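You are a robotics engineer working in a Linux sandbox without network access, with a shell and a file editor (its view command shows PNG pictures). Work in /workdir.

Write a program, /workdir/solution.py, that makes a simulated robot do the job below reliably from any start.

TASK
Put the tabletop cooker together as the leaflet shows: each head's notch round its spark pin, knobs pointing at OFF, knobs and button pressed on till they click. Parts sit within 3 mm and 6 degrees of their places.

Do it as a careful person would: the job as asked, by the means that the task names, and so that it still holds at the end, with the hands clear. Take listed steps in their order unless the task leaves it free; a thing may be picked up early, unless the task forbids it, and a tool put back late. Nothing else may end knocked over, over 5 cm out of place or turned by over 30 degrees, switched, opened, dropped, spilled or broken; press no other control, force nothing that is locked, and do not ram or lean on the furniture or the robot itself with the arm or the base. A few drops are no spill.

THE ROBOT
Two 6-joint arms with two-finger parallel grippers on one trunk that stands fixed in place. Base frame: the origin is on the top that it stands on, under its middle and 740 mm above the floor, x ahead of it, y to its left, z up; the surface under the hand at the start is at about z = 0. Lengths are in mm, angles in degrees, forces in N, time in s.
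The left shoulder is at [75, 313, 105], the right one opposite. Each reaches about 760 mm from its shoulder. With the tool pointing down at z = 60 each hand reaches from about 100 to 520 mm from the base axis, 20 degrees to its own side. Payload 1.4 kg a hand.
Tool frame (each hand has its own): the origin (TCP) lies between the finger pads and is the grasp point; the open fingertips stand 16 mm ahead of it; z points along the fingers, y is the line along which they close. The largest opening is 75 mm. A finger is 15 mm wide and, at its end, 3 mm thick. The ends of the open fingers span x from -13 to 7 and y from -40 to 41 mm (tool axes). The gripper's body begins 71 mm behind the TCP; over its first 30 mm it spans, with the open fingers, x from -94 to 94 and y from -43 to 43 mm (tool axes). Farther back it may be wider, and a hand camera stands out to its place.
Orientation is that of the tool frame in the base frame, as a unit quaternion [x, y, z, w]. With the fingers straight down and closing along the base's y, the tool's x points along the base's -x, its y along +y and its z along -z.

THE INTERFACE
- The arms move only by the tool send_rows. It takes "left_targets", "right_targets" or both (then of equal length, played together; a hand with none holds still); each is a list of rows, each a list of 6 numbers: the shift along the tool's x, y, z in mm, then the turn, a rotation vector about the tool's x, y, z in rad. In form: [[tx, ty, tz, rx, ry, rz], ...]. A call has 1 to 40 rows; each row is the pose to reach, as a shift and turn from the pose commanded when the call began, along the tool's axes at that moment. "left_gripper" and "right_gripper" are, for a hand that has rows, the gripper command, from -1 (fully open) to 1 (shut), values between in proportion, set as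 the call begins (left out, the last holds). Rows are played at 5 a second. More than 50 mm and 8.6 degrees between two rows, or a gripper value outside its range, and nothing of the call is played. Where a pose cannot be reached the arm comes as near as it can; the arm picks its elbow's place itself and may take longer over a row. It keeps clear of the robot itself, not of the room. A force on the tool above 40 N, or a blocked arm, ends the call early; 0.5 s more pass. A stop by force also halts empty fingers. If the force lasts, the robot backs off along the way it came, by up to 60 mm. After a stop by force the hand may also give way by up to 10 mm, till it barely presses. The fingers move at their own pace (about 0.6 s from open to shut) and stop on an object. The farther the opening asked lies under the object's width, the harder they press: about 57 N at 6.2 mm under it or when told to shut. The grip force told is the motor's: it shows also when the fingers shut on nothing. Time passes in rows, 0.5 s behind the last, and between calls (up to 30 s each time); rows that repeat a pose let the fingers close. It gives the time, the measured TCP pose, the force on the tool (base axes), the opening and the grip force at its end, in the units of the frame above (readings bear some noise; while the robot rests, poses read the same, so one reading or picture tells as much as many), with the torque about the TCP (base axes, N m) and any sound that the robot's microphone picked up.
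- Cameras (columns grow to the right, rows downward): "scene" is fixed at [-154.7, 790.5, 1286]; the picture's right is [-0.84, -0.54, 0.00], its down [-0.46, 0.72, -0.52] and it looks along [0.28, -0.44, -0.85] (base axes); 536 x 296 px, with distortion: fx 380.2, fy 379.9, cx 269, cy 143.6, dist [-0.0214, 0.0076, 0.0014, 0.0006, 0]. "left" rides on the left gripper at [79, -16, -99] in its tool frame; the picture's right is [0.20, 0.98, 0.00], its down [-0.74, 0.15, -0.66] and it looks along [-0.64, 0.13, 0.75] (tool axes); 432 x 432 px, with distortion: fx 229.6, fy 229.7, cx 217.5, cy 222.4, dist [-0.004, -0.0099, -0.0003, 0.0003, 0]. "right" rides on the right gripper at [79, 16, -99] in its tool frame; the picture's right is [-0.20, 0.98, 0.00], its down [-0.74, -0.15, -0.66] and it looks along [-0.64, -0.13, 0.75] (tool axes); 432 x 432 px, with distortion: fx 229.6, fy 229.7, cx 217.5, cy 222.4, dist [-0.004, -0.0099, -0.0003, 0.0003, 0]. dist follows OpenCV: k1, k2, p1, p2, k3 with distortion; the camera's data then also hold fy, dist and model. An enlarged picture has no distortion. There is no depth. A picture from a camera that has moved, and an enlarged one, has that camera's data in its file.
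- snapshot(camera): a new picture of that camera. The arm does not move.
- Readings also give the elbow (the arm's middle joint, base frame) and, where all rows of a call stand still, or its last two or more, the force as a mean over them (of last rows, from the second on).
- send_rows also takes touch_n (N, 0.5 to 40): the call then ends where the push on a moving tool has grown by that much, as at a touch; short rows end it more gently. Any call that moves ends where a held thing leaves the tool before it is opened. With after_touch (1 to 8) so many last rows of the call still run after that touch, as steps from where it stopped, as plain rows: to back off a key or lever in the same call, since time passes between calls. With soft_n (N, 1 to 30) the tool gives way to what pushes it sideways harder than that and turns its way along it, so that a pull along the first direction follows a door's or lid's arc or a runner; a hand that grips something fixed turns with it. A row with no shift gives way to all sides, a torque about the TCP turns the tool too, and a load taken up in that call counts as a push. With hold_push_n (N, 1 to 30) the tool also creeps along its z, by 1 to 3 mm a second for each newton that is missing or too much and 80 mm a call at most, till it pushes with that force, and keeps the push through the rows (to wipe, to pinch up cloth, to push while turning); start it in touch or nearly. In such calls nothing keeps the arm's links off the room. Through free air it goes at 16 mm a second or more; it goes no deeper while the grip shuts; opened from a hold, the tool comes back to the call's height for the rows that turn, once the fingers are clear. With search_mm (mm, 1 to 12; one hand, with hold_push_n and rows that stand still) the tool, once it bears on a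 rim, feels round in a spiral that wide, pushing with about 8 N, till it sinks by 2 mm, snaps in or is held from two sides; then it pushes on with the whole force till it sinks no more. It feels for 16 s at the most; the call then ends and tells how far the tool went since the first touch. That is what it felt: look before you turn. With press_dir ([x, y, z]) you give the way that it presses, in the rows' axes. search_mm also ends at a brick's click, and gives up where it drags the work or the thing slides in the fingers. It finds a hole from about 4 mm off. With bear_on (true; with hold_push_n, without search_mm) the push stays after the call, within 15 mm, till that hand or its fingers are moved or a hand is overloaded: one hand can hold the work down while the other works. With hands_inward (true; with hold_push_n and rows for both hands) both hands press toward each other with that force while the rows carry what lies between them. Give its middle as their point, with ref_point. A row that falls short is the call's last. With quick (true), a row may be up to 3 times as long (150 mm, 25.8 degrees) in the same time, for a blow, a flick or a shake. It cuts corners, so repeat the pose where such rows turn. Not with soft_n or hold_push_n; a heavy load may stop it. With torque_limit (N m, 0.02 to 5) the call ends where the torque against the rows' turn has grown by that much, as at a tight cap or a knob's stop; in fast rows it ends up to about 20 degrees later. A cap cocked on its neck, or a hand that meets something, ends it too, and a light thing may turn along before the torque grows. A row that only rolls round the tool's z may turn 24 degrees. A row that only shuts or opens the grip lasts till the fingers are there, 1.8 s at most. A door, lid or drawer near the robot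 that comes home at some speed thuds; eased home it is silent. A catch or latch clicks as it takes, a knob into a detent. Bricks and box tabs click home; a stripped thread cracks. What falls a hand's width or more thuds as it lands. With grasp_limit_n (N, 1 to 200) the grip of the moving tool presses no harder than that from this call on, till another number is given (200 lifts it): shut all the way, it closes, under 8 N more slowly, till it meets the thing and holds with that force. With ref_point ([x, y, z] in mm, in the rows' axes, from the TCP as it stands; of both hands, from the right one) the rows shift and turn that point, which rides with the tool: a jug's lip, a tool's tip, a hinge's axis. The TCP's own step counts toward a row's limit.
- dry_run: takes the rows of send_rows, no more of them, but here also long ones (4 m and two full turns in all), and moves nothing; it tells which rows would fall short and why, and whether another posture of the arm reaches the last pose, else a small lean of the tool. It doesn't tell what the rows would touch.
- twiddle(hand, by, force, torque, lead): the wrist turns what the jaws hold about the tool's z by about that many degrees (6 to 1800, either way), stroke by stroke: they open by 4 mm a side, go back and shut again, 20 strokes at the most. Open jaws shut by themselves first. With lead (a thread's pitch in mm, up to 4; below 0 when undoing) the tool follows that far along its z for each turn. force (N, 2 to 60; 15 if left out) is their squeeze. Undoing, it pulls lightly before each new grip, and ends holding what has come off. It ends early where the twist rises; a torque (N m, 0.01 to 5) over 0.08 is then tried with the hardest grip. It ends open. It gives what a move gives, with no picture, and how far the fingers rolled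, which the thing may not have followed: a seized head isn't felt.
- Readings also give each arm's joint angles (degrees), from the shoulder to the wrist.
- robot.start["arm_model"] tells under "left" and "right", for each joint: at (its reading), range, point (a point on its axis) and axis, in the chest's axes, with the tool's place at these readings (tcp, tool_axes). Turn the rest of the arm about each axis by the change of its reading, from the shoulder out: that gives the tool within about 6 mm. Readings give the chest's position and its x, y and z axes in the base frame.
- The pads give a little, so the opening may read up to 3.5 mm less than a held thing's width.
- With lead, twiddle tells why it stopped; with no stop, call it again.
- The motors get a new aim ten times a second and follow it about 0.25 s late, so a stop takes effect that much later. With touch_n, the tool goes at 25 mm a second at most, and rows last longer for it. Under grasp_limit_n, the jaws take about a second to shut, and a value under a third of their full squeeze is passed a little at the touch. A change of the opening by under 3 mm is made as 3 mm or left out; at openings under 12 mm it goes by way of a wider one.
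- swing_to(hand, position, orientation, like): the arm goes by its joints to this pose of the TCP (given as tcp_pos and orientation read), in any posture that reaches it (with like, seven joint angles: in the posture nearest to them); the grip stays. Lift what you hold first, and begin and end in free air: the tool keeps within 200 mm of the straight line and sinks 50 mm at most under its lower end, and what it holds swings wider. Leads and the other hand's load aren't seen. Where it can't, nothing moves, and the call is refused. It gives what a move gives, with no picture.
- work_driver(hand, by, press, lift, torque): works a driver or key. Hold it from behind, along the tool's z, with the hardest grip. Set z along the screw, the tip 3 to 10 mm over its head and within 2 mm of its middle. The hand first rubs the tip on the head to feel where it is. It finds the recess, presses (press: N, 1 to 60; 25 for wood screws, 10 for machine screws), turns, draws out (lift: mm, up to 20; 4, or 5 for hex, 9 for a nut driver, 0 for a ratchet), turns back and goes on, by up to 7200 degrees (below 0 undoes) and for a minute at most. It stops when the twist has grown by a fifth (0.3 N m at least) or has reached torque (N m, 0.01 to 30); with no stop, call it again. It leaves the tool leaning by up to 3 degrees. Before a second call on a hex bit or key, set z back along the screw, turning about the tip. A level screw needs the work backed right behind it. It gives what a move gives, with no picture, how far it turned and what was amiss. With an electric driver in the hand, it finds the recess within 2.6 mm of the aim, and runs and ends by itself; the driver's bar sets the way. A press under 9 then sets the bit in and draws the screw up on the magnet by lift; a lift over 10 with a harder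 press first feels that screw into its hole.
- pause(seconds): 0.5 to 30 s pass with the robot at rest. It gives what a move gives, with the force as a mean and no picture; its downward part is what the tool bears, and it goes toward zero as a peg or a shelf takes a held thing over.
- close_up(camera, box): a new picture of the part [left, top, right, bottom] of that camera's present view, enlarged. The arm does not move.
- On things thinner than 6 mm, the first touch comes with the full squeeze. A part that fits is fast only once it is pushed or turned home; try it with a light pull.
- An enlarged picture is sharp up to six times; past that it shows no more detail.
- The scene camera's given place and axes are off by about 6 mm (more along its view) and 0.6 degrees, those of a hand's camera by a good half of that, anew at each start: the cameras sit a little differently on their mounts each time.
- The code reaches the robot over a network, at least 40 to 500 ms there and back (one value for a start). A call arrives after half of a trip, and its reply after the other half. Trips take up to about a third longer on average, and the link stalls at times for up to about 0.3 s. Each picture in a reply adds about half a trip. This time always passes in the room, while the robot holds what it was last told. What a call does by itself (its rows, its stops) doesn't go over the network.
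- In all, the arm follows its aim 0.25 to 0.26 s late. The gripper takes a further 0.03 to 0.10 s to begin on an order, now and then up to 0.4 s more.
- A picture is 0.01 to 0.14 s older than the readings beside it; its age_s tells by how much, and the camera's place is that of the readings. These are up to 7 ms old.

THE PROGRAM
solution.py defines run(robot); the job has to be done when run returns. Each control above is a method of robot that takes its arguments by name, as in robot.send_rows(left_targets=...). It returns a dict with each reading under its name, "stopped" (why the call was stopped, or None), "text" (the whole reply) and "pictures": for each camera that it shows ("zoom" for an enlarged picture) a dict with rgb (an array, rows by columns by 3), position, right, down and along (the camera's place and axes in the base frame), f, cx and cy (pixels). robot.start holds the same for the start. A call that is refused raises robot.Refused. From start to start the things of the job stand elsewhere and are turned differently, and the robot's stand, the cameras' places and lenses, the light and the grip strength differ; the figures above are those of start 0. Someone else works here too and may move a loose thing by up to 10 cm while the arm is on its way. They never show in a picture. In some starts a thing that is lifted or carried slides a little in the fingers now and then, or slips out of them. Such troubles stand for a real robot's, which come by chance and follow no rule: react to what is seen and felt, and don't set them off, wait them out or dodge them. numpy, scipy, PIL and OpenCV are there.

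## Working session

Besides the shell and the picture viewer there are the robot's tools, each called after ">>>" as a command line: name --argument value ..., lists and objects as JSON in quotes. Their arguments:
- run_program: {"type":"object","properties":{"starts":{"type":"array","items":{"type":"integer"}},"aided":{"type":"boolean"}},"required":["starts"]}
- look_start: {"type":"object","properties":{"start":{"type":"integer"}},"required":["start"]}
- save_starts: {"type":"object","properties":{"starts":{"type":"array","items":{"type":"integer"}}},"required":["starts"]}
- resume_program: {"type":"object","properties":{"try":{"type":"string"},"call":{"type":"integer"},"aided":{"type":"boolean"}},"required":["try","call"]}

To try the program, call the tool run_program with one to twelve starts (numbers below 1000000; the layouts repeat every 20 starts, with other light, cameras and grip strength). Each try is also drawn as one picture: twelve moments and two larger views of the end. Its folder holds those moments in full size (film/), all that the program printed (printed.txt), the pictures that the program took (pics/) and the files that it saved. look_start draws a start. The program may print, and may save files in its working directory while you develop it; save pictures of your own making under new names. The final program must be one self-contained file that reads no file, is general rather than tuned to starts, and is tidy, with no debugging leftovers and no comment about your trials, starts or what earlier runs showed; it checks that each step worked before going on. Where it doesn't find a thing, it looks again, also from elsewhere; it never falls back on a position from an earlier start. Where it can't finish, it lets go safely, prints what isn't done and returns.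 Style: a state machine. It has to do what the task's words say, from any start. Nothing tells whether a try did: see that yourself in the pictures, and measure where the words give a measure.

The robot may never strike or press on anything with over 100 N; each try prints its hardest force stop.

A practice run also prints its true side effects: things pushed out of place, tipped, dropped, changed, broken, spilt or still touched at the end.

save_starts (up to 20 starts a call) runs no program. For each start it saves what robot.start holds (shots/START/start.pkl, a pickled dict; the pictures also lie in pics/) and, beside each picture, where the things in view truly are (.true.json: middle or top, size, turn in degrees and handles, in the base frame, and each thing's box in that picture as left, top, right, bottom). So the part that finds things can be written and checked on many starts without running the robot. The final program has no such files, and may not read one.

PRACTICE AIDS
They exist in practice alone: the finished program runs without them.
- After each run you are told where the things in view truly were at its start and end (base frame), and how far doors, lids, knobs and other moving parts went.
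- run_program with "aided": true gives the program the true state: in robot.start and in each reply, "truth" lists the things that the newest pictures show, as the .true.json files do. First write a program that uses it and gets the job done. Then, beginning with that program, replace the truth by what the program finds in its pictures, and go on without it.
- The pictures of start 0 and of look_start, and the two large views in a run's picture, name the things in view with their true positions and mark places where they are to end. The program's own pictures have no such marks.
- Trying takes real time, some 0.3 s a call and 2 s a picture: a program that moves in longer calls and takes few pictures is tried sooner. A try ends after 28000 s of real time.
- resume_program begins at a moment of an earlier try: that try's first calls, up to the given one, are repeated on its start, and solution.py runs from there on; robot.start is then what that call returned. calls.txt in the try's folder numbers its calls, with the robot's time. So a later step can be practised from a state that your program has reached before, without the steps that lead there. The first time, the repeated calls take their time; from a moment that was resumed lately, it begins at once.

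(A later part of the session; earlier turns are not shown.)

View /workdir/dev/end_check.png

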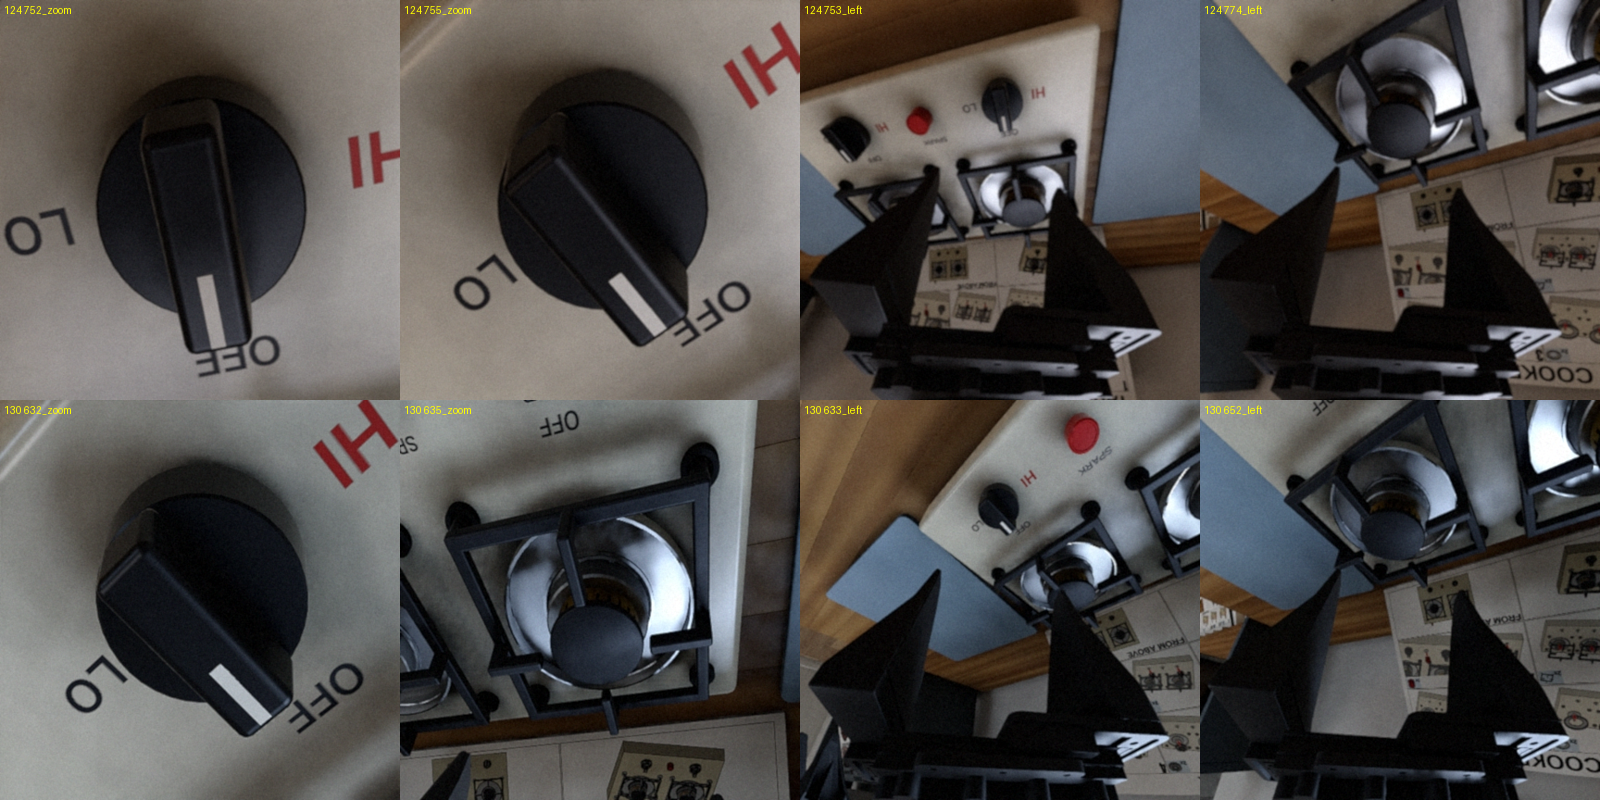

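View /workdir/runs/027_start130/pics/630_left.png

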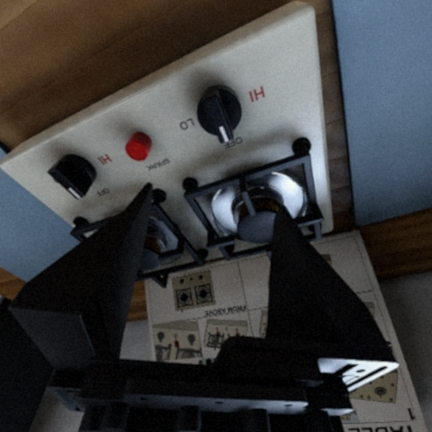

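View /workdir/runs/027_start130/pics/629_zoom.png

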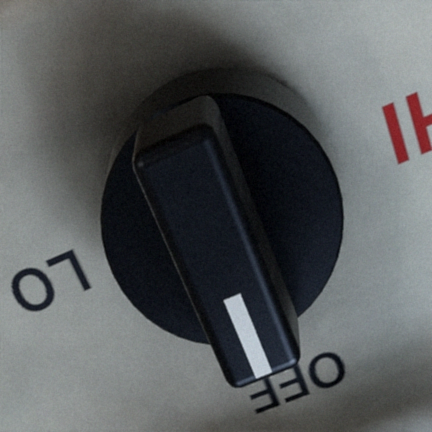

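>>> run_program --starts '[132,133,134,135,136,137,138,139,140,141,142,143]'

```text
start 132: the program ran to its end; ended at 875 s after 774 calls; force stops 0; side effects: none; picture: runs/028_start132/film.png
truly, at the start (base frame, mm): tabletop cooker middle [379.0, 225.0, 41.0], turned -91.0 degrees; drip ring middle [267.0, 576.0, 16.0], turned -64.0 degrees; burner head middle [413.0, 462.0, 20.0], turned -115.0 degrees; flame ring middle [324.0, 458.0, 17.0], turned 175.0 degrees; burner lid middle [253.0, 462.0, 16.0], turned -90.0 degrees; pan support middle [479.0, 615.0, 28.0], turned 56.0 degrees; drip ring middle [265.0, -173.0, 16.0], turned 43.0 degrees; burner head middle [413.0, -2.0, 20.0], turned -65.0 degrees; flame ring middle [301.0, -40.0, 17.0], turned -44.0 degrees; burner lid middle [228.0, -11.0, 16.0], turned -7.0 degrees; pan support middle [449.0, -214.0, 28.0], turned 65.0 degrees; cooker knob middle [578.0, 492.0, 14.0], turned 23.0 degrees; cooker knob middle [526.0, -38.0, 24.0], turned 47.0 degrees; spark button middle [361.0, 525.0, 19.0], turned -90.0 degrees; drying board middle [373.0, 545.0, 5.0], turned -90.0 degrees; drying board middle [373.0, -85.0, 5.0], turned -90.0 degrees
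truly, at the end (base frame, mm): tabletop cooker middle [379.0, 225.0, 41.0], turned -91.0 degrees; drip ring middle [407.0, 303.0, 62.0], turned -107.0 degrees; burner head middle [407.0, 303.0, 70.0], turned -90.0 degrees; flame ring middle [408.0, 302.0, 81.0], turned 146.0 degrees; burner lid middle [408.0, 302.0, 88.0], turned -135.0 degrees; pan support middle [408.0, 303.0, 79.0], turned -1.0 degrees; drip ring middle [406.0, 147.0, 62.0], turned 104.0 degrees; burner head middle [406.0, 147.0, 70.0], turned -90.0 degrees; flame ring middle [406.0, 147.0, 81.0], turned -13.0 degrees; burner lid middle [406.0, 147.0, 88.0], turned 22.0 degrees; pan support middle [406.0, 146.0, 79.0], turned 179.0 degrees; cooker knob middle [290.0, 304.0, 72.0], turned -90.0 degrees; cooker knob middle [288.0, 148.0, 72.0], turned -91.0 degrees; spark button middle [289.0, 226.0, 67.0], turned -149.0 degrees; drying board middle [373.0, -85.0, 5.0], turned -90.0 degrees; cooker leaflet middle [643.0, 230.0, 133.0], turned -90.0 degrees
GRASP: the pan support is no longer where it was
The cooker is put together.

start 133: the program ran to its end; ended at 681 s after 621 calls; force stops 0; side effects: none; picture: runs/028_start133/film.png
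truly, at the start (base frame, mm): tabletop cooker middle [313.0, 128.0, 41.0], turned -92.0 degrees; drip ring middle [180.0, 502.0, 16.0], turned -78.0 degrees; burner head middle [385.0, 350.0, 20.0], turned 26.0 degrees; flame ring middle [283.0, 362.0, 17.0], turned -90.0 degrees; burner lid middle [172.0, 348.0, 16.0], turned -66.0 degrees; pan support middle [381.0, 589.0, 28.0], turned 82.0 degrees; drip ring middle [260.0, -236.0, 16.0], turned -24.0 degrees; burner head middle [355.0, -98.0, 20.0], turned -66.0 degrees; flame ring middle [275.0, -97.0, 17.0], turned -91.0 degrees; burner lid middle [195.0, -95.0, 16.0], turned -91.0 degrees; pan support middle [466.0, -259.0, 28.0], turned -71.0 degrees; cooker knob middle [492.0, 395.0, 20.0], turned -52.0 degrees; cooker knob middle [453.0, -119.0, 24.0], turned 3.0 degrees; spark button middle [311.0, 425.0, 19.0], turned -90.0 degrees; drying board middle [323.0, 445.0, 5.0], turned -90.0 degrees; drying board middle [313.0, -180.0, 5.0], turned -91.0 degrees
truly, at the end (base frame, mm): tabletop cooker middle [313.0, 128.0, 41.0], turned -92.0 degrees; drip ring middle [343.0, 205.0, 62.0], turned -156.0 degrees; burner head middle [343.0, 205.0, 70.0], turned -92.0 degrees; flame ring middle [344.0, 204.0, 81.0], turned -121.0 degrees; burner lid middle [344.0, 204.0, 88.0], turned -111.0 degrees; pan support middle [343.0, 205.0, 79.0], turned -2.0 degrees; drip ring middle [339.0, 49.0, 62.0], turned -2.0 degrees; burner head middle [338.0, 49.0, 70.0], turned -91.0 degrees; flame ring middle [338.0, 49.0, 81.0], turned -78.0 degrees; burner lid middle [339.0, 49.0, 88.0], turned -63.0 degrees; pan support middle [339.0, 49.0, 79.0], turned -2.0 degrees; cooker knob middle [225.0, 208.0, 72.0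], turned -92.0 degrees; cooker knob middle [221.0, 53.0, 72.0], turned -91.0 degrees; spark button middle [223.0, 131.0, 67.0], turned -167.0 degrees; drying board middle [313.0, -180.0, 5.0], turned -91.0 degrees; drying board middle [323.0, 445.0, 5.0], turned -90.0 degrees
The cooker is put together.

start 134: the program ran to its end; ended at 962 s after 744 calls; force stops 0; side effects: none; picture: runs/028_start134/film.png
truly, at the start (base frame, mm): tabletop cooker middle [374.0, 78.0, 41.0], turned -90.0 degrees; drip ring middle [240.0, 526.0, 14.0], turned 102.0 degrees; burner head middle [413.0, 312.0, 20.0], turned -115.0 degrees; flame ring middle [306.0, 424.0, 17.0], turned -179.0 degrees; burner lid middle [219.0, 369.0, 16.0], turned -143.0 degrees; pan support middle [472.0, 440.0, 33.0], turned -91.0 degrees; drip ring middle [204.0, -326.0, 14.0], turned 41.0 degrees; burner head middle [371.0, -127.0, 20.0], turned 179.0 degrees; flame ring middle [222.0, -139.0, 17.0], turned 75.0 degrees; burner lid middle [340.0, -260.0, 16.0], turned -127.0 degrees; pan support middle [455.0, -314.0, 28.0], turned -176.0 degrees; cooker knob middle [590.0, 331.0, 14.0], turned -3.0 degrees; cooker knob middle [497.0, -193.0, 24.0], turned 164.0 degrees; spark button middle [339.0, 358.0, 19.0], turned -101.0 degrees; drying board middle [373.0, -235.0, 5.0], turned -90.0 degrees; drying board middle [373.0, 395.0, 5.0], turned -90.0 degrees
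truly, at the end (base frame, mm): tabletop cooker middle [374.0, 78.0, 41.0], turned -90.0 degrees; drip ring middle [402.0, 155.0, 62.0], turned 5.0 degrees; burner head middle [402.0, 156.0, 70.0], turned -90.0 degrees; flame ring middle [402.0, 156.0, 81.0], turned 134.0 degrees; burner lid middle [402.0, 156.0, 88.0], turned -144.0 degrees; pan support middle [402.0, 156.0, 79.0], turned -90.0 degrees; drip ring middle [401.0, 0.0, 62.0], turned 177.0 degrees; burner head middle [402.0, 0.0, 70.0], turned -90.0 degrees; flame ring middle [402.0, 0.0, 81.0], turned 75.0 degrees; burner lid middle [402.0, 0.0, 88.0], turned -83.0 degrees; pan support middle [401.0, -1.0, 79.0], turned 180.0 degrees; cooker knob middle [284.0, 156.0, 72.0], turned -91.0 degrees; cooker knob middle [283.0, 0.0, 72.0], turned -91.0 degrees; spark button middle [284.0, 78.0, 67.0], turned -162.0 degrees; drying board middle [373.0, -235.0, 5.0], turned -90.0 degrees; drying board middle [373.0, 395.0, 5.0], turned -90.0 degrees
CARRY: the left arm stopped: stopped in row 11 (left hand): the held thing left the tool; the commanded pose is now the measured one
CARRY: the right arm stopped: stopped in row 8 (right hand): the held thing left the tool; the commanded pose is now the measured one
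The cooker is put together.

start 135: the program ran to its end; ended at 1163 s after 777 calls; force stops 0; side effects: none; picture: runs/028_start135/film.png
truly, at the start (base frame, mm): tabletop cooker middle [337.0, 191.0, 41.0], turned -90.0 degrees; drip ring middle [240.0, 565.0, 16.0], turned 104.0 degrees; burner head middle [413.0, 412.0, 20.0], turned -115.0 degrees; flame ring middle [333.0, 412.0, 17.0], turned -90.0 degrees; burner lid middle [206.0, 424.0, 13.0], turned -50.0 degrees; pan support middle [454.0, 625.0, 28.0], turned -103.0 degrees; drip ring middle [270.0, -262.0, 15.0], turned -16.0 degrees; burner head middle [413.0, -52.0, 20.0], turned -65.0 degrees; flame ring middle [297.0, -37.0, 17.0], turned -16.0 degrees; burner lid middle [205.0, -32.0, 13.0], turned 94.0 degrees; pan support middle [523.0, -190.0, 28.0], turned -84.0 degrees; cooker knob middle [547.0, 430.0, 19.0], turned 81.0 degrees; cooker knob middle [504.0, -74.0, 24.0], turned 104.0 degrees; spark button middle [307.0, 466.0, 19.0], turned 25.0 degrees; drying board middle [373.0, -135.0, 5.0], turned -90.0 degrees; drying board middle [373.0, 495.0, 5.0], turned -90.0 degrees
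truly, at the end (base frame, mm): tabletop cooker middle [337.0, 191.0, 41.0], turned -90.0 degrees; drip ring middle [365.0, 269.0, 62.0], turned 43.0 degrees; burner head middle [365.0, 269.0, 70.0], turned -90.0 degrees; flame ring middle [365.0, 269.0, 81.0], turned -105.0 degrees; burner lid middle [366.0, 269.0, 88.0], turned 152.0 degrees; pan support middle [366.0, 269.0, 79.0], turned -180.0 degrees; drip ring middle [366.0, 113.0, 62.0], turned 57.0 degrees; burner head middle [366.0, 113.0, 70.0], turned -89.0 degrees; flame ring middle [366.0, 113.0, 81.0], turned 12.0 degrees; burner lid middle [366.0, 113.0, 88.0], turned -145.0 degrees; pan support middle [366.0, 113.0, 79.0], turned 0.0 degrees; cooker knob middle [247.0, 269.0, 72.0], turned -90.0 degrees; cooker knob middle [248.0, 113.0, 72.0], turned -89.0 degrees; spark button middle [247.0, 191.0, 67.0], turned -35.0 degrees; drying board middle [373.0, -135.0, 5.0], turned -90.0 degrees; cooker leaflet middle [649.0, 180.0, 133.0], turned -91.0 degrees
GRASP: the pan support is no longer where it was
CARRY: the left arm stopped: stopped in row 14 (left hand): the arm was blocked; the commanded pose is now the measured one
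The cooker is put together.

start 136: the program ran to its end; ended at 721 s after 618 calls; force stops 0; side effects: none; picture: runs/028_start136/film.png
truly, at the start (base frame, mm): tabletop cooker middle [349.0, 39.0, 41.0], turned -88.0 degrees; drip ring middle [240.0, 439.0, 16.0], turned -112.0 degrees; burner head middle [427.0, 284.0, 20.0], turned -146.0 degrees; flame ring middle [333.0, 262.0, 17.0], turned -90.0 degrees; burner lid middle [253.0, 262.0, 16.0], turned -90.0 degrees; pan support middle [399.0, 479.0, 28.0], turned -164.0 degrees; drip ring middle [294.0, -378.0, 16.0], turned 83.0 degrees; burner head middle [413.0, -202.0, 20.0], turned -65.0 degrees; burner lid middle [206.0, -171.0, 13.0], turned -5.0 degrees; pan support middle [488.0, -401.0, 28.0], turned 4.0 degrees; cooker knob middle [503.0, 270.0, 24.0], turned 1.0 degrees; cooker knob middle [545.0, -233.0, 20.0], turned 147.0 degrees; spark button middle [361.0, 325.0, 19.0], turned -90.0 degrees; drying board middle [373.0, -285.0, 5.0], turned -90.0 degrees; drying board middle [373.0, 345.0, 5.0], turned -90.0 degrees; cooker leaflet middle [643.0, 30.0, 133.0], turned -90.0 degrees
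truly, at the end (base frame, mm): tabletop cooker middle [349.0, 39.0, 41.0], turned -88.0 degrees; drip ring middle [375.0, 118.0, 62.0], turned -170.0 degrees; burner head middle [374.0, 118.0, 70.0], turned -88.0 degrees; flame ring middle [375.0, 117.0, 81.0], turned -118.0 degrees; burner lid middle [375.0, 117.0, 88.0], turned -118.0 degrees; pan support middle [374.0, 118.0, 79.0], turned -178.0 degrees; drip ring middle [379.0, -38.0, 62.0], turned 144.0 degrees; burner head middle [380.0, -38.0, 70.0], turned -88.0 degrees; flame ring middle [380.0, -39.0, 81.0], turned 65.0 degrees; burner lid middle [380.0, -39.0, 88.0], turned 104.0 degrees; pan support middle [379.0, -39.0, 79.0], turned 2.0 degrees; cooker knob middle [257.0, 114.0, 72.0], turned -88.0 degrees; cooker knob middle [261.0, -42.0, 72.0], turned -88.0 degrees; spark button middle [259.0, 36.0, 67.0], turned -132.0 degrees; drying board middle [373.0, -285.0, 5.0], turned -90.0 degrees; drying board middle [373.0, 345.0, 5.0], turned -90.0 degrees
The cooker is put together.

start 137: the program ran to its end; ended at 802 s after 532 calls; force stops 0; side effects: none; picture: runs/028_start137/film.png
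truly, at the start (base frame, mm): tabletop cooker middle [351.0, 85.0, 41.0], turned -87.0 degrees; drip ring middle [253.0, 488.0, 16.0], turned -67.0 degrees; burner head middle [424.0, 334.0, 20.0], turned 91.0 degrees; flame ring middle [329.0, 323.0, 17.0], turned -91.0 degrees; burner lid middle [249.0, 324.0, 16.0], turned -91.0 degrees; pan support middle [453.0, 478.0, 33.0], turned -10.0 degrees; drip ring middle [227.0, -315.0, 16.0], turned -12.0 degrees; burner head middle [401.0, -181.0, 20.0], turned -70.0 degrees; flame ring middle [362.0, -333.0, 17.0], turned 23.0 degrees; pan support middle [509.0, -349.0, 28.0], turned 29.0 degrees; cooker knob middle [489.0, 321.0, 24.0], turned -91.0 degrees; cooker knob middle [480.0, -188.0, 24.0], turned -95.0 degrees; drying board middle [354.0, -261.0, 5.0], turned -95.0 degrees; drying board middle [370.0, 405.0, 5.0], turned -91.0 degrees; cooker leaflet middle [643.0, 80.0, 133.0], turned -90.0 degrees
truly, at the end (base frame, mm): tabletop cooker middle [351.0, 85.0, 41.0], turned -87.0 degrees; drip ring middle [374.0, 165.0, 62.0], turned -136.0 degrees; burner head middle [374.0, 164.0, 70.0], turned -86.0 degrees; flame ring middle [374.0, 164.0, 81.0], turned -117.0 degrees; burner lid middle [374.0, 164.0, 88.0], turned -162.0 degrees; pan support middle [374.0, 164.0, 79.0], turned -87.0 degrees; drip ring middle [384.0, 9.0, 62.0], turned 24.0 degrees; burner head middle [384.0, 8.0, 70.0], turned -86.0 degrees; flame ring middle [384.0, 9.0, 81.0], turned 72.0 degrees; burner lid middle [384.0, 8.0, 88.0], turned -90.0 degrees; pan support middle [384.0, 8.0, 79.0], turned 93.0 degrees; cooker knob middle [257.0, 157.0, 72.0], turned -86.0 degrees; cooker knob middle [266.0, 2.0, 72.0], turned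 -86.0 degrees; spark button middle [261.0, 80.0, 67.0], turned 17.0 degrees; drying board middle [354.0, -261.0, 5.0], turned -95.0 degrees; drying board middle [370.0, 405.0, 5.0], turned -91.0 degrees
The cooker is put together.

start 138: the program ran to its end; ended at 723 s after 641 calls; force stops 0; side effects: none; picture: runs/028_start138/film.png
truly, at the start (base frame, mm): tabletop cooker middle [345.0, 70.0, 41.0], turned -90.0 degrees; drip ring middle [248.0, 517.0, 16.0], turned -145.0 degrees; burner head middle [420.0, 339.0, 20.0], turned 23.0 degrees; flame ring middle [333.0, 312.0, 17.0], turned -90.0 degrees; burner lid middle [240.0, 288.0, 16.0], turned -156.0 degrees; pan support middle [441.0, 533.0, 28.0], turned 134.0 degrees; drip ring middle [233.0, -314.0, 16.0], turned -50.0 degrees; burner head middle [410.0, -165.0, 20.0], turned -68.0 degrees; flame ring middle [318.0, -152.0, 17.0], turned 9.0 degrees; burner lid middle [224.0, -186.0, 16.0], turned -122.0 degrees; pan support middle [463.0, -365.0, 28.0], turned -124.0 degrees; cooker knob middle [531.0, 343.0, 24.0], turned -171.0 degrees; cooker knob middle [486.0, -207.0, 24.0], turned -108.0 degrees; spark button middle [361.0, 375.0, 19.0], turned -90.0 degrees; drying board middle [366.0, -246.0, 5.0], turned -93.0 degrees; drying board middle [373.0, 395.0, 5.0], turned -90.0 degrees
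truly, at the end (base frame, mm): tabletop cooker middle [345.0, 70.0, 41.0], turned -90.0 degrees; drip ring middle [374.0, 147.0, 62.0], turned 142.0 degrees; burner head middle [374.0, 148.0, 70.0], turned -91.0 degrees; flame ring middle [373.0, 148.0, 81.0], turned -121.0 degrees; burner lid middle [373.0, 148.0, 88.0], turned 158.0 degrees; pan support middle [374.0, 148.0, 79.0], turned 90.0 degrees; drip ring middle [372.0, -9.0, 62.0], turned 26.0 degrees; burner head middle [373.0, -9.0, 70.0], turned -90.0 degrees; flame ring middle [373.0, -9.0, 81.0], turned 23.0 degrees; burner lid middle [373.0, -10.0, 88.0], turned -92.0 degrees; pan support middle [373.0, -9.0, 79.0], turned -90.0 degrees; cooker knob middle [256.0, 148.0, 72.0], turned -90.0 degrees; cooker knob middle [255.0, -8.0, 72.0], turned -90.0 degrees; spark button middle [255.0, 70.0, 67.0], turned -150.0 degrees; drying board middle [366.0, -246.0, 5.0], turned -93.0 degrees; drying board middle [373.0, 395.0, 5.0], turned -90.0 degrees
The cooker is put together.

start 139: the program ran to its end; ended at 889 s after 579 calls; force stops 0; side effects: none; picture: runs/028_start139/film.png
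truly, at the start (base frame, mm): tabletop cooker middle [358.0, -20.0, 41.0], turned -90.0 degrees; drip ring middle [241.0, 410.0, 15.0], turned -120.0 degrees; burner head middle [413.0, 212.0, 20.0], turned -115.0 degrees; flame ring middle [320.0, 183.0, 17.0], turned 1.0 degrees; burner lid middle [208.0, 207.0, 14.0], turned 57.0 degrees; pan support middle [463.0, 398.0, 28.0], turned -111.0 degrees; drip ring middle [216.0, -372.0, 16.0], turned -81.0 degrees; burner head middle [413.0, -252.0, 20.0], turned -65.0 degrees; flame ring middle [322.0, -348.0, 17.0], turned 107.0 degrees; burner lid middle [310.0, -226.0, 16.0], turned -162.0 degrees; pan support middle [460.0, -371.0, 33.0], turned -4.0 degrees; cooker knob middle [498.0, 236.0, 24.0], turned 137.0 degrees; cooker knob middle [493.0, -252.0, 24.0], turned -90.0 degrees; spark button middle [361.0, 275.0, 19.0], turned -90.0 degrees; drying board middle [373.0, 295.0, 5.0], turned -90.0 degrees; drying board middle [373.0, -335.0, 5.0], turned -90.0 degrees
truly, at the end (base frame, mm): tabletop cooker middle [358.0, -20.0, 41.0], turned -90.0 degrees; drip ring middle [386.0, 58.0, 62.0], turned 150.0 degrees; burner head middle [386.0, 58.0, 70.0], turned -90.0 degrees; flame ring middle [385.0, 58.0, 81.0], turned 61.0 degrees; burner lid middle [386.0, 59.0, 88.0], turned -56.0 degrees; pan support middle [386.0, 58.0, 79.0], turned -90.0 degrees; drip ring middle [386.0, -99.0, 62.0], turned -16.0 degrees; burner head middle [386.0, -98.0, 70.0], turned -90.0 degrees; flame ring middle [387.0, -99.0, 81.0], turned 152.0 degrees; burner lid middle [387.0, -98.0, 88.0], turned -72.0 degrees; pan support middle [386.0, -98.0, 79.0], turned 0.0 degrees; cooker knob middle [268.0, 58.0, 72.0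], turned -90.0 degrees; cooker knob middle [268.0, -98.0, 72.0], turned -89.0 degrees; spark button middle [268.0, -20.0, 67.0], turned -151.0 degrees; drying board middle [373.0, 295.0, 5.0], turned -90.0 degrees; drying board middle [373.0, -335.0, 5.0], turned -90.0 degrees
The cooker is put together.

start 140: the program ran to its end; ended at 941 s after 746 calls; force stops 0; side effects: none; picture: runs/028_start140/film.png
truly, at the start (base frame, mm): tabletop cooker middle [358.0, 130.0, 41.0], turned -90.0 degrees; drip ring middle [220.0, 548.0, 14.0], turned -171.0 degrees; burner head middle [413.0, 362.0, 20.0], turned -115.0 degrees; flame ring middle [373.0, 558.0, 17.0], turned 47.0 degrees; burner lid middle [204.0, 338.0, 12.0], turned -6.0 degrees; pan support middle [522.0, 516.0, 28.0], turned -85.0 degrees; drip ring middle [244.0, -268.0, 16.0], turned -27.0 degrees; burner head middle [398.0, -110.0, 20.0], turned -68.0 degrees; flame ring middle [454.0, -198.0, 17.0], turned 33.0 degrees; burner lid middle [253.0, -80.0, 16.0], turned -80.0 degrees; pan support middle [452.0, -316.0, 28.0], turned -104.0 degrees; cooker knob middle [585.0, 376.0, 14.0], turned 85.0 degrees; cooker knob middle [529.0, -140.0, 19.0], turned -98.0 degrees; spark button middle [365.0, 488.0, 19.0], turned 72.0 degrees; drying board middle [353.0, -191.0, 5.0], turned -93.0 degrees; drying board middle [373.0, 445.0, 5.0], turned -90.0 degrees
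truly, at the end (base frame, mm): tabletop cooker middle [358.0, 130.0, 41.0], turned -90.0 degrees; drip ring middle [386.0, 208.0, 62.0], turned 93.0 degrees; burner head middle [386.0, 208.0, 70.0], turned -90.0 degrees; flame ring middle [385.0, 208.0, 81.0], turned 2.0 degrees; burner lid middle [385.0, 208.0, 88.0], turned -52.0 degrees; pan support middle [387.0, 208.0, 79.0], turned -90.0 degrees; drip ring middle [386.0, 52.0, 62.0], turned 0.0 degrees; burner head middle [386.0, 52.0, 70.0], turned -90.0 degrees; flame ring middle [387.0, 53.0, 81.0], turned 64.0 degrees; burner lid middle [387.0, 52.0, 88.0], turned -65.0 degrees; pan support middle [386.0, 52.0, 79.0], turned 0.0 degrees; cooker knob middle [268.0, 208.0, 72.0], turned -90.0 degrees; cooker knob middle [268.0, 52.0, 72.0], turned -90.0 degrees; spark button middle [268.0, 130.0, 67.0], turned -3.0 degrees; drying board middle [353.0, -191.0, 5.0], turned -93.0 degrees; drying board middle [373.0, 445.0, 5.0], turned -90.0 degrees
GRASP: the drip ring is no longer where it was
The cooker is put together.

start 141: the program ran to its end; ended at 768 s after 583 calls; force stops 0; side effects: none; picture: runs/028_start141/film.png
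truly, at the start (base frame, mm): tabletop cooker middle [344.0, 76.0, 41.0], turned -92.0 degrees; drip ring middle [311.0, 485.0, 16.0], turned 101.0 degrees; burner head middle [413.0, 312.0, 20.0], turned -115.0 degrees; flame ring middle [313.0, 329.0, 17.0], turned 77.0 degrees; burner lid middle [208.0, 295.0, 14.0], turned 27.0 degrees; pan support middle [483.0, 528.0, 28.0], turned 93.0 degrees; drip ring middle [283.0, -338.0, 16.0], turned -27.0 degrees; burner head middle [413.0, -152.0, 20.0], turned -65.0 degrees; flame ring middle [324.0, -153.0, 17.0], turned 57.0 degrees; burner lid middle [216.0, -163.0, 16.0], turned 124.0 degrees; pan support middle [466.0, -363.0, 28.0], turned 159.0 degrees; cooker knob middle [484.0, 332.0, 24.0], turned -100.0 degrees; cooker knob middle [493.0, -152.0, 24.0], turned -90.0 degrees; spark button middle [304.0, 387.0, 19.0], turned 24.0 degrees; drying board middle [373.0, -235.0, 5.0], turned -90.0 degrees; drying board middle [373.0, 395.0, 5.0], turned -90.0 degrees
truly, at the end (base frame, mm): tabletop cooker middle [344.0, 76.0, 41.0], turned -92.0 degrees; drip ring middle [375.0, 152.0, 62.0], turned 42.0 degrees; burner head middle [376.0, 152.0, 70.0], turned -92.0 degrees; flame ring middle [376.0, 153.0, 81.0], turned 59.0 degrees; burner lid middle [376.0, 152.0, 88.0], turned -43.0 degrees; pan support middle [376.0, 152.0, 79.0], turned 88.0 degrees; drip ring middle [369.0, -4.0, 62.0], turned 12.0 degrees; burner head middle [369.0, -4.0, 70.0], turned -92.0 degrees; flame ring middle [369.0, -4.0, 81.0], turned 85.0 degrees; burner lid middle [370.0, -4.0, 88.0], turned 137.0 degrees; pan support middle [369.0, -4.0, 79.0], turned 178.0 degrees; cooker knob middle [257.0, 157.0, 72.0], turned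 -92.0 degrees; cooker knob middle [251.0, 1.0, 72.0], turned -92.0 degrees; spark button middle [254.0, 79.0, 67.0], turned -40.0 degrees; drying board middle [373.0, -235.0, 5.0], turned -90.0 degrees; drying board middle [373.0, 395.0, 5.0], turned -90.0 degrees
The cooker is put together.

start 142: the program ran to its end; ended at 739 s after 582 calls; force stops 0; side effects: none; picture: runs/028_start142/film.png
truly, at the start (base frame, mm): tabletop cooker middle [381.0, 87.0, 41.0], turned -88.0 degrees; drip ring middle [234.0, 459.0, 16.0], turned -90.0 degrees; burner head middle [413.0, 312.0, 20.0], turned -115.0 degrees; flame ring middle [333.0, 312.0, 17.0], turned -90.0 degrees; burner lid middle [253.0, 312.0, 16.0], turned -90.0 degrees; pan support middle [438.0, 442.0, 33.0], turned -173.0 degrees; drip ring middle [204.0, -339.0, 16.0], turned 53.0 degrees; burner head middle [380.0, -163.0, 20.0], turned -69.0 degrees; flame ring middle [358.0, -279.0, 17.0], turned -4.0 degrees; pan support middle [457.0, -323.0, 28.0], turned -92.0 degrees; cooker knob middle [557.0, 393.0, 14.0], turned -86.0 degrees; cooker knob middle [459.0, -169.0, 24.0], turned -94.0 degrees; spark button middle [325.0, 471.0, 19.0], turned -38.0 degrees; drying board middle [334.0, -243.0, 5.0], turned -94.0 degrees; drying board middle [373.0, 395.0, 5.0], turned -90.0 degrees; cooker leaflet middle [643.0, 32.0, 133.0], turned -90.0 degrees
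truly, at the end (base frame, mm): tabletop cooker middle [381.0, 87.0, 41.0], turned -88.0 degrees; drip ring middle [406.0, 167.0, 62.0], turned -143.0 degrees; burner head middle [406.0, 166.0, 70.0], turned -87.0 degrees; flame ring middle [405.0, 166.0, 81.0], turned -118.0 degrees; burner lid middle [405.0, 166.0, 88.0], turned -119.0 degrees; pan support middle [406.0, 167.0, 79.0], turned -177.0 degrees; drip ring middle [413.0, 11.0, 62.0], turned 149.0 degrees; burner head middle [413.0, 10.0, 70.0], turned -87.0 degrees; flame ring middle [413.0, 10.0, 81.0], turned 28.0 degrees; burner lid middle [413.0, 9.0, 88.0], turned -61.0 degrees; pan support middle [412.0, 10.0, 79.0], turned -87.0 degrees; cooker knob middle [288.0, 161.0, 72.0], turned -88.0 degrees; cooker knob middle [294.0, 6.0, 72.0], turned -88.0 degrees; spark button middle [291.0, 84.0, 67.0], turned -110.0 degrees; drying board middle [334.0, -243.0, 5.0], turned -94.0 degrees; drying board middle [373.0, 395.0, 5.0], turned -90.0 degrees
The cooker is put together.

start 143: the program ran to its end; ended at 903 s after 564 calls; force stops 0; side effects: none; picture: runs/028_start143/film.png
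truly, at the start (base frame, mm): tabletop cooker middle [370.0, 75.0, 41.0], turned -93.0 degrees; drip ring middle [254.0, 482.0, 16.0], turned -72.0 degrees; burner head middle [400.0, 358.0, 20.0], turned 91.0 degrees; flame ring middle [331.0, 327.0, 17.0], turned -90.0 degrees; burner lid middle [206.0, 311.0, 14.0], turned -129.0 degrees; pan support middle [423.0, 481.0, 33.0], turned 162.0 degrees; drip ring middle [280.0, -329.0, 16.0], turned -139.0 degrees; burner head middle [413.0, -152.0, 20.0], turned -65.0 degrees; flame ring middle [333.0, -152.0, 17.0], turned -90.0 degrees; burner lid middle [258.0, -165.0, 16.0], turned 31.0 degrees; pan support middle [462.0, -367.0, 28.0], turned -85.0 degrees; cooker knob middle [491.0, 355.0, 24.0], turned 170.0 degrees; cooker knob middle [496.0, -187.0, 24.0], turned -90.0 degrees; spark button middle [267.0, 383.0, 19.0], turned -116.0 degrees; drying board middle [373.0, -235.0, 5.0], turned -90.0 degrees; drying board middle [371.0, 410.0, 5.0], turned -90.0 degrees
truly, at the end (base frame, mm): tabletop cooker middle [370.0, 75.0, 41.0], turned -93.0 degrees; drip ring middle [403.0, 151.0, 62.0], turned -138.0 degrees; burner head middle [403.0, 151.0, 70.0], turned -93.0 degrees; flame ring middle [402.0, 151.0, 81.0], turned -123.0 degrees; burner lid middle [402.0, 151.0, 88.0], turned -162.0 degrees; pan support middle [402.0, 152.0, 79.0], turned 177.0 degrees; drip ring middle [394.0, -5.0, 62.0], turned -102.0 degrees; burner head middle [394.0, -5.0, 70.0], turned -93.0 degrees; flame ring middle [394.0, -5.0, 81.0], turned -79.0 degrees; burner lid middle [394.0, -6.0, 88.0], turned 57.0 degrees; pan support middle [394.0, -5.0, 79.0], turned -93.0 degrees; cooker knob middle [285.0, 158.0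, 72.0], turned -93.0 degrees; cooker knob middle [276.0, 3.0, 72.0], turned -93.0 degrees; spark button middle [280.0, 81.0, 67.0], turned -177.0 degrees; drying board middle [373.0, -235.0, 5.0], turned -90.0 degrees; drying board middle [371.0, 410.0, 5.0], turned -90.0 degrees
The cooker is put together.
```

```bash
cd /workdir; md5sum solution.py runs/028_start135/solution.py; grep -n -iE -B3 -A3 "swing_to|block|stop" runs/028_start135/calls.txt | cut -c1-160 | head -50
```

```text
bfc4932d4f416a6330d43e5b300eed53  solution.py
bfc4932d4f416a6330d43e5b300eed53  runs/028_start135/solution.py
609-609 940.5 s send_rows
610-610 942.2 s send_rows
611-611 946.5 s send_rows
612:612 948.3 s swing_to
613-613 951.1 s send_rows
614-614 952.3 s send_rows
615-615 953.4 s send_rows
```

View /workdir/runs/028_start135/film.png

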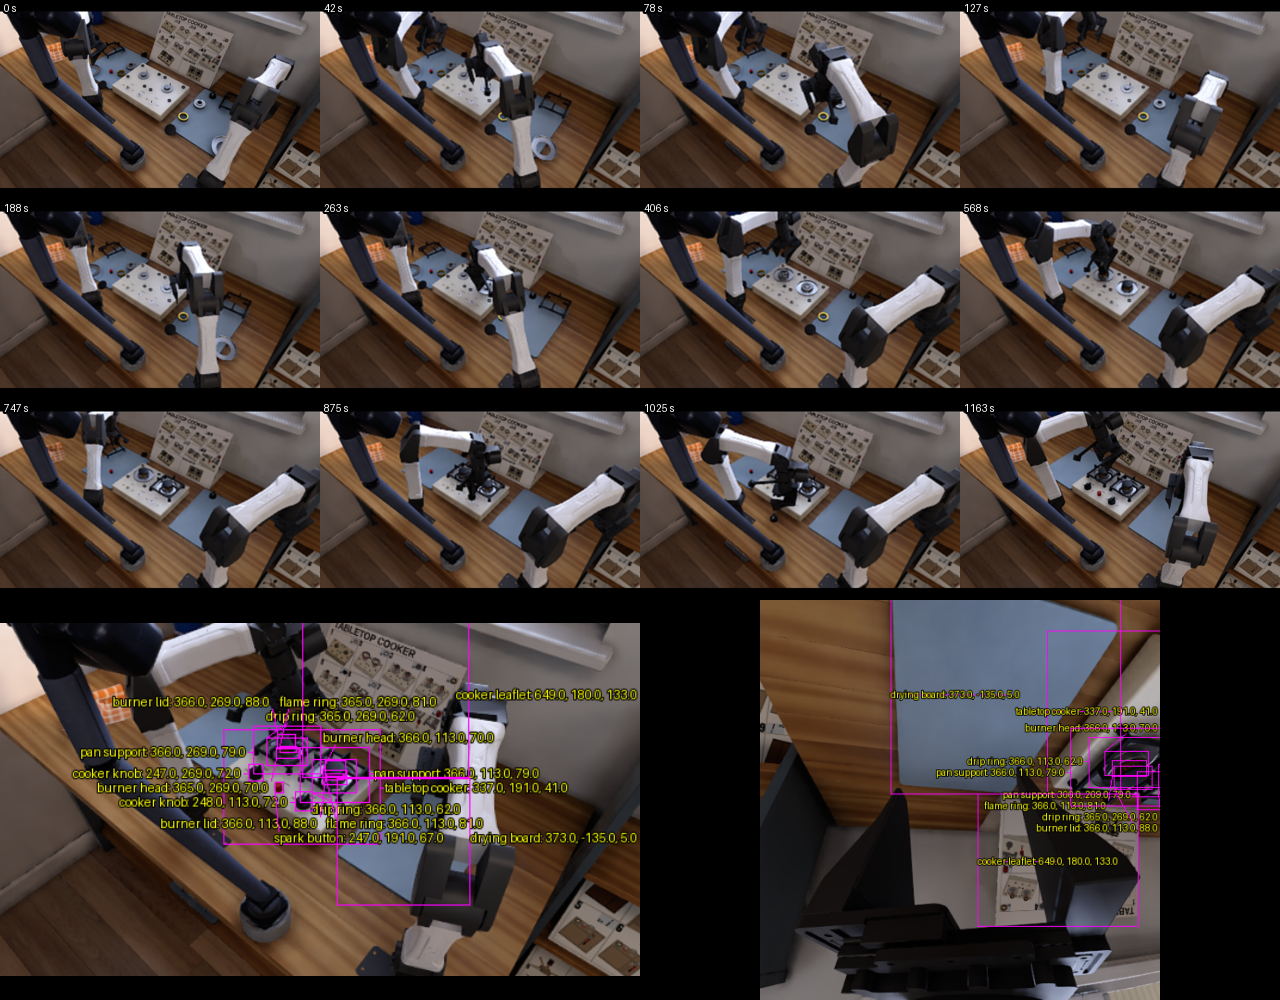

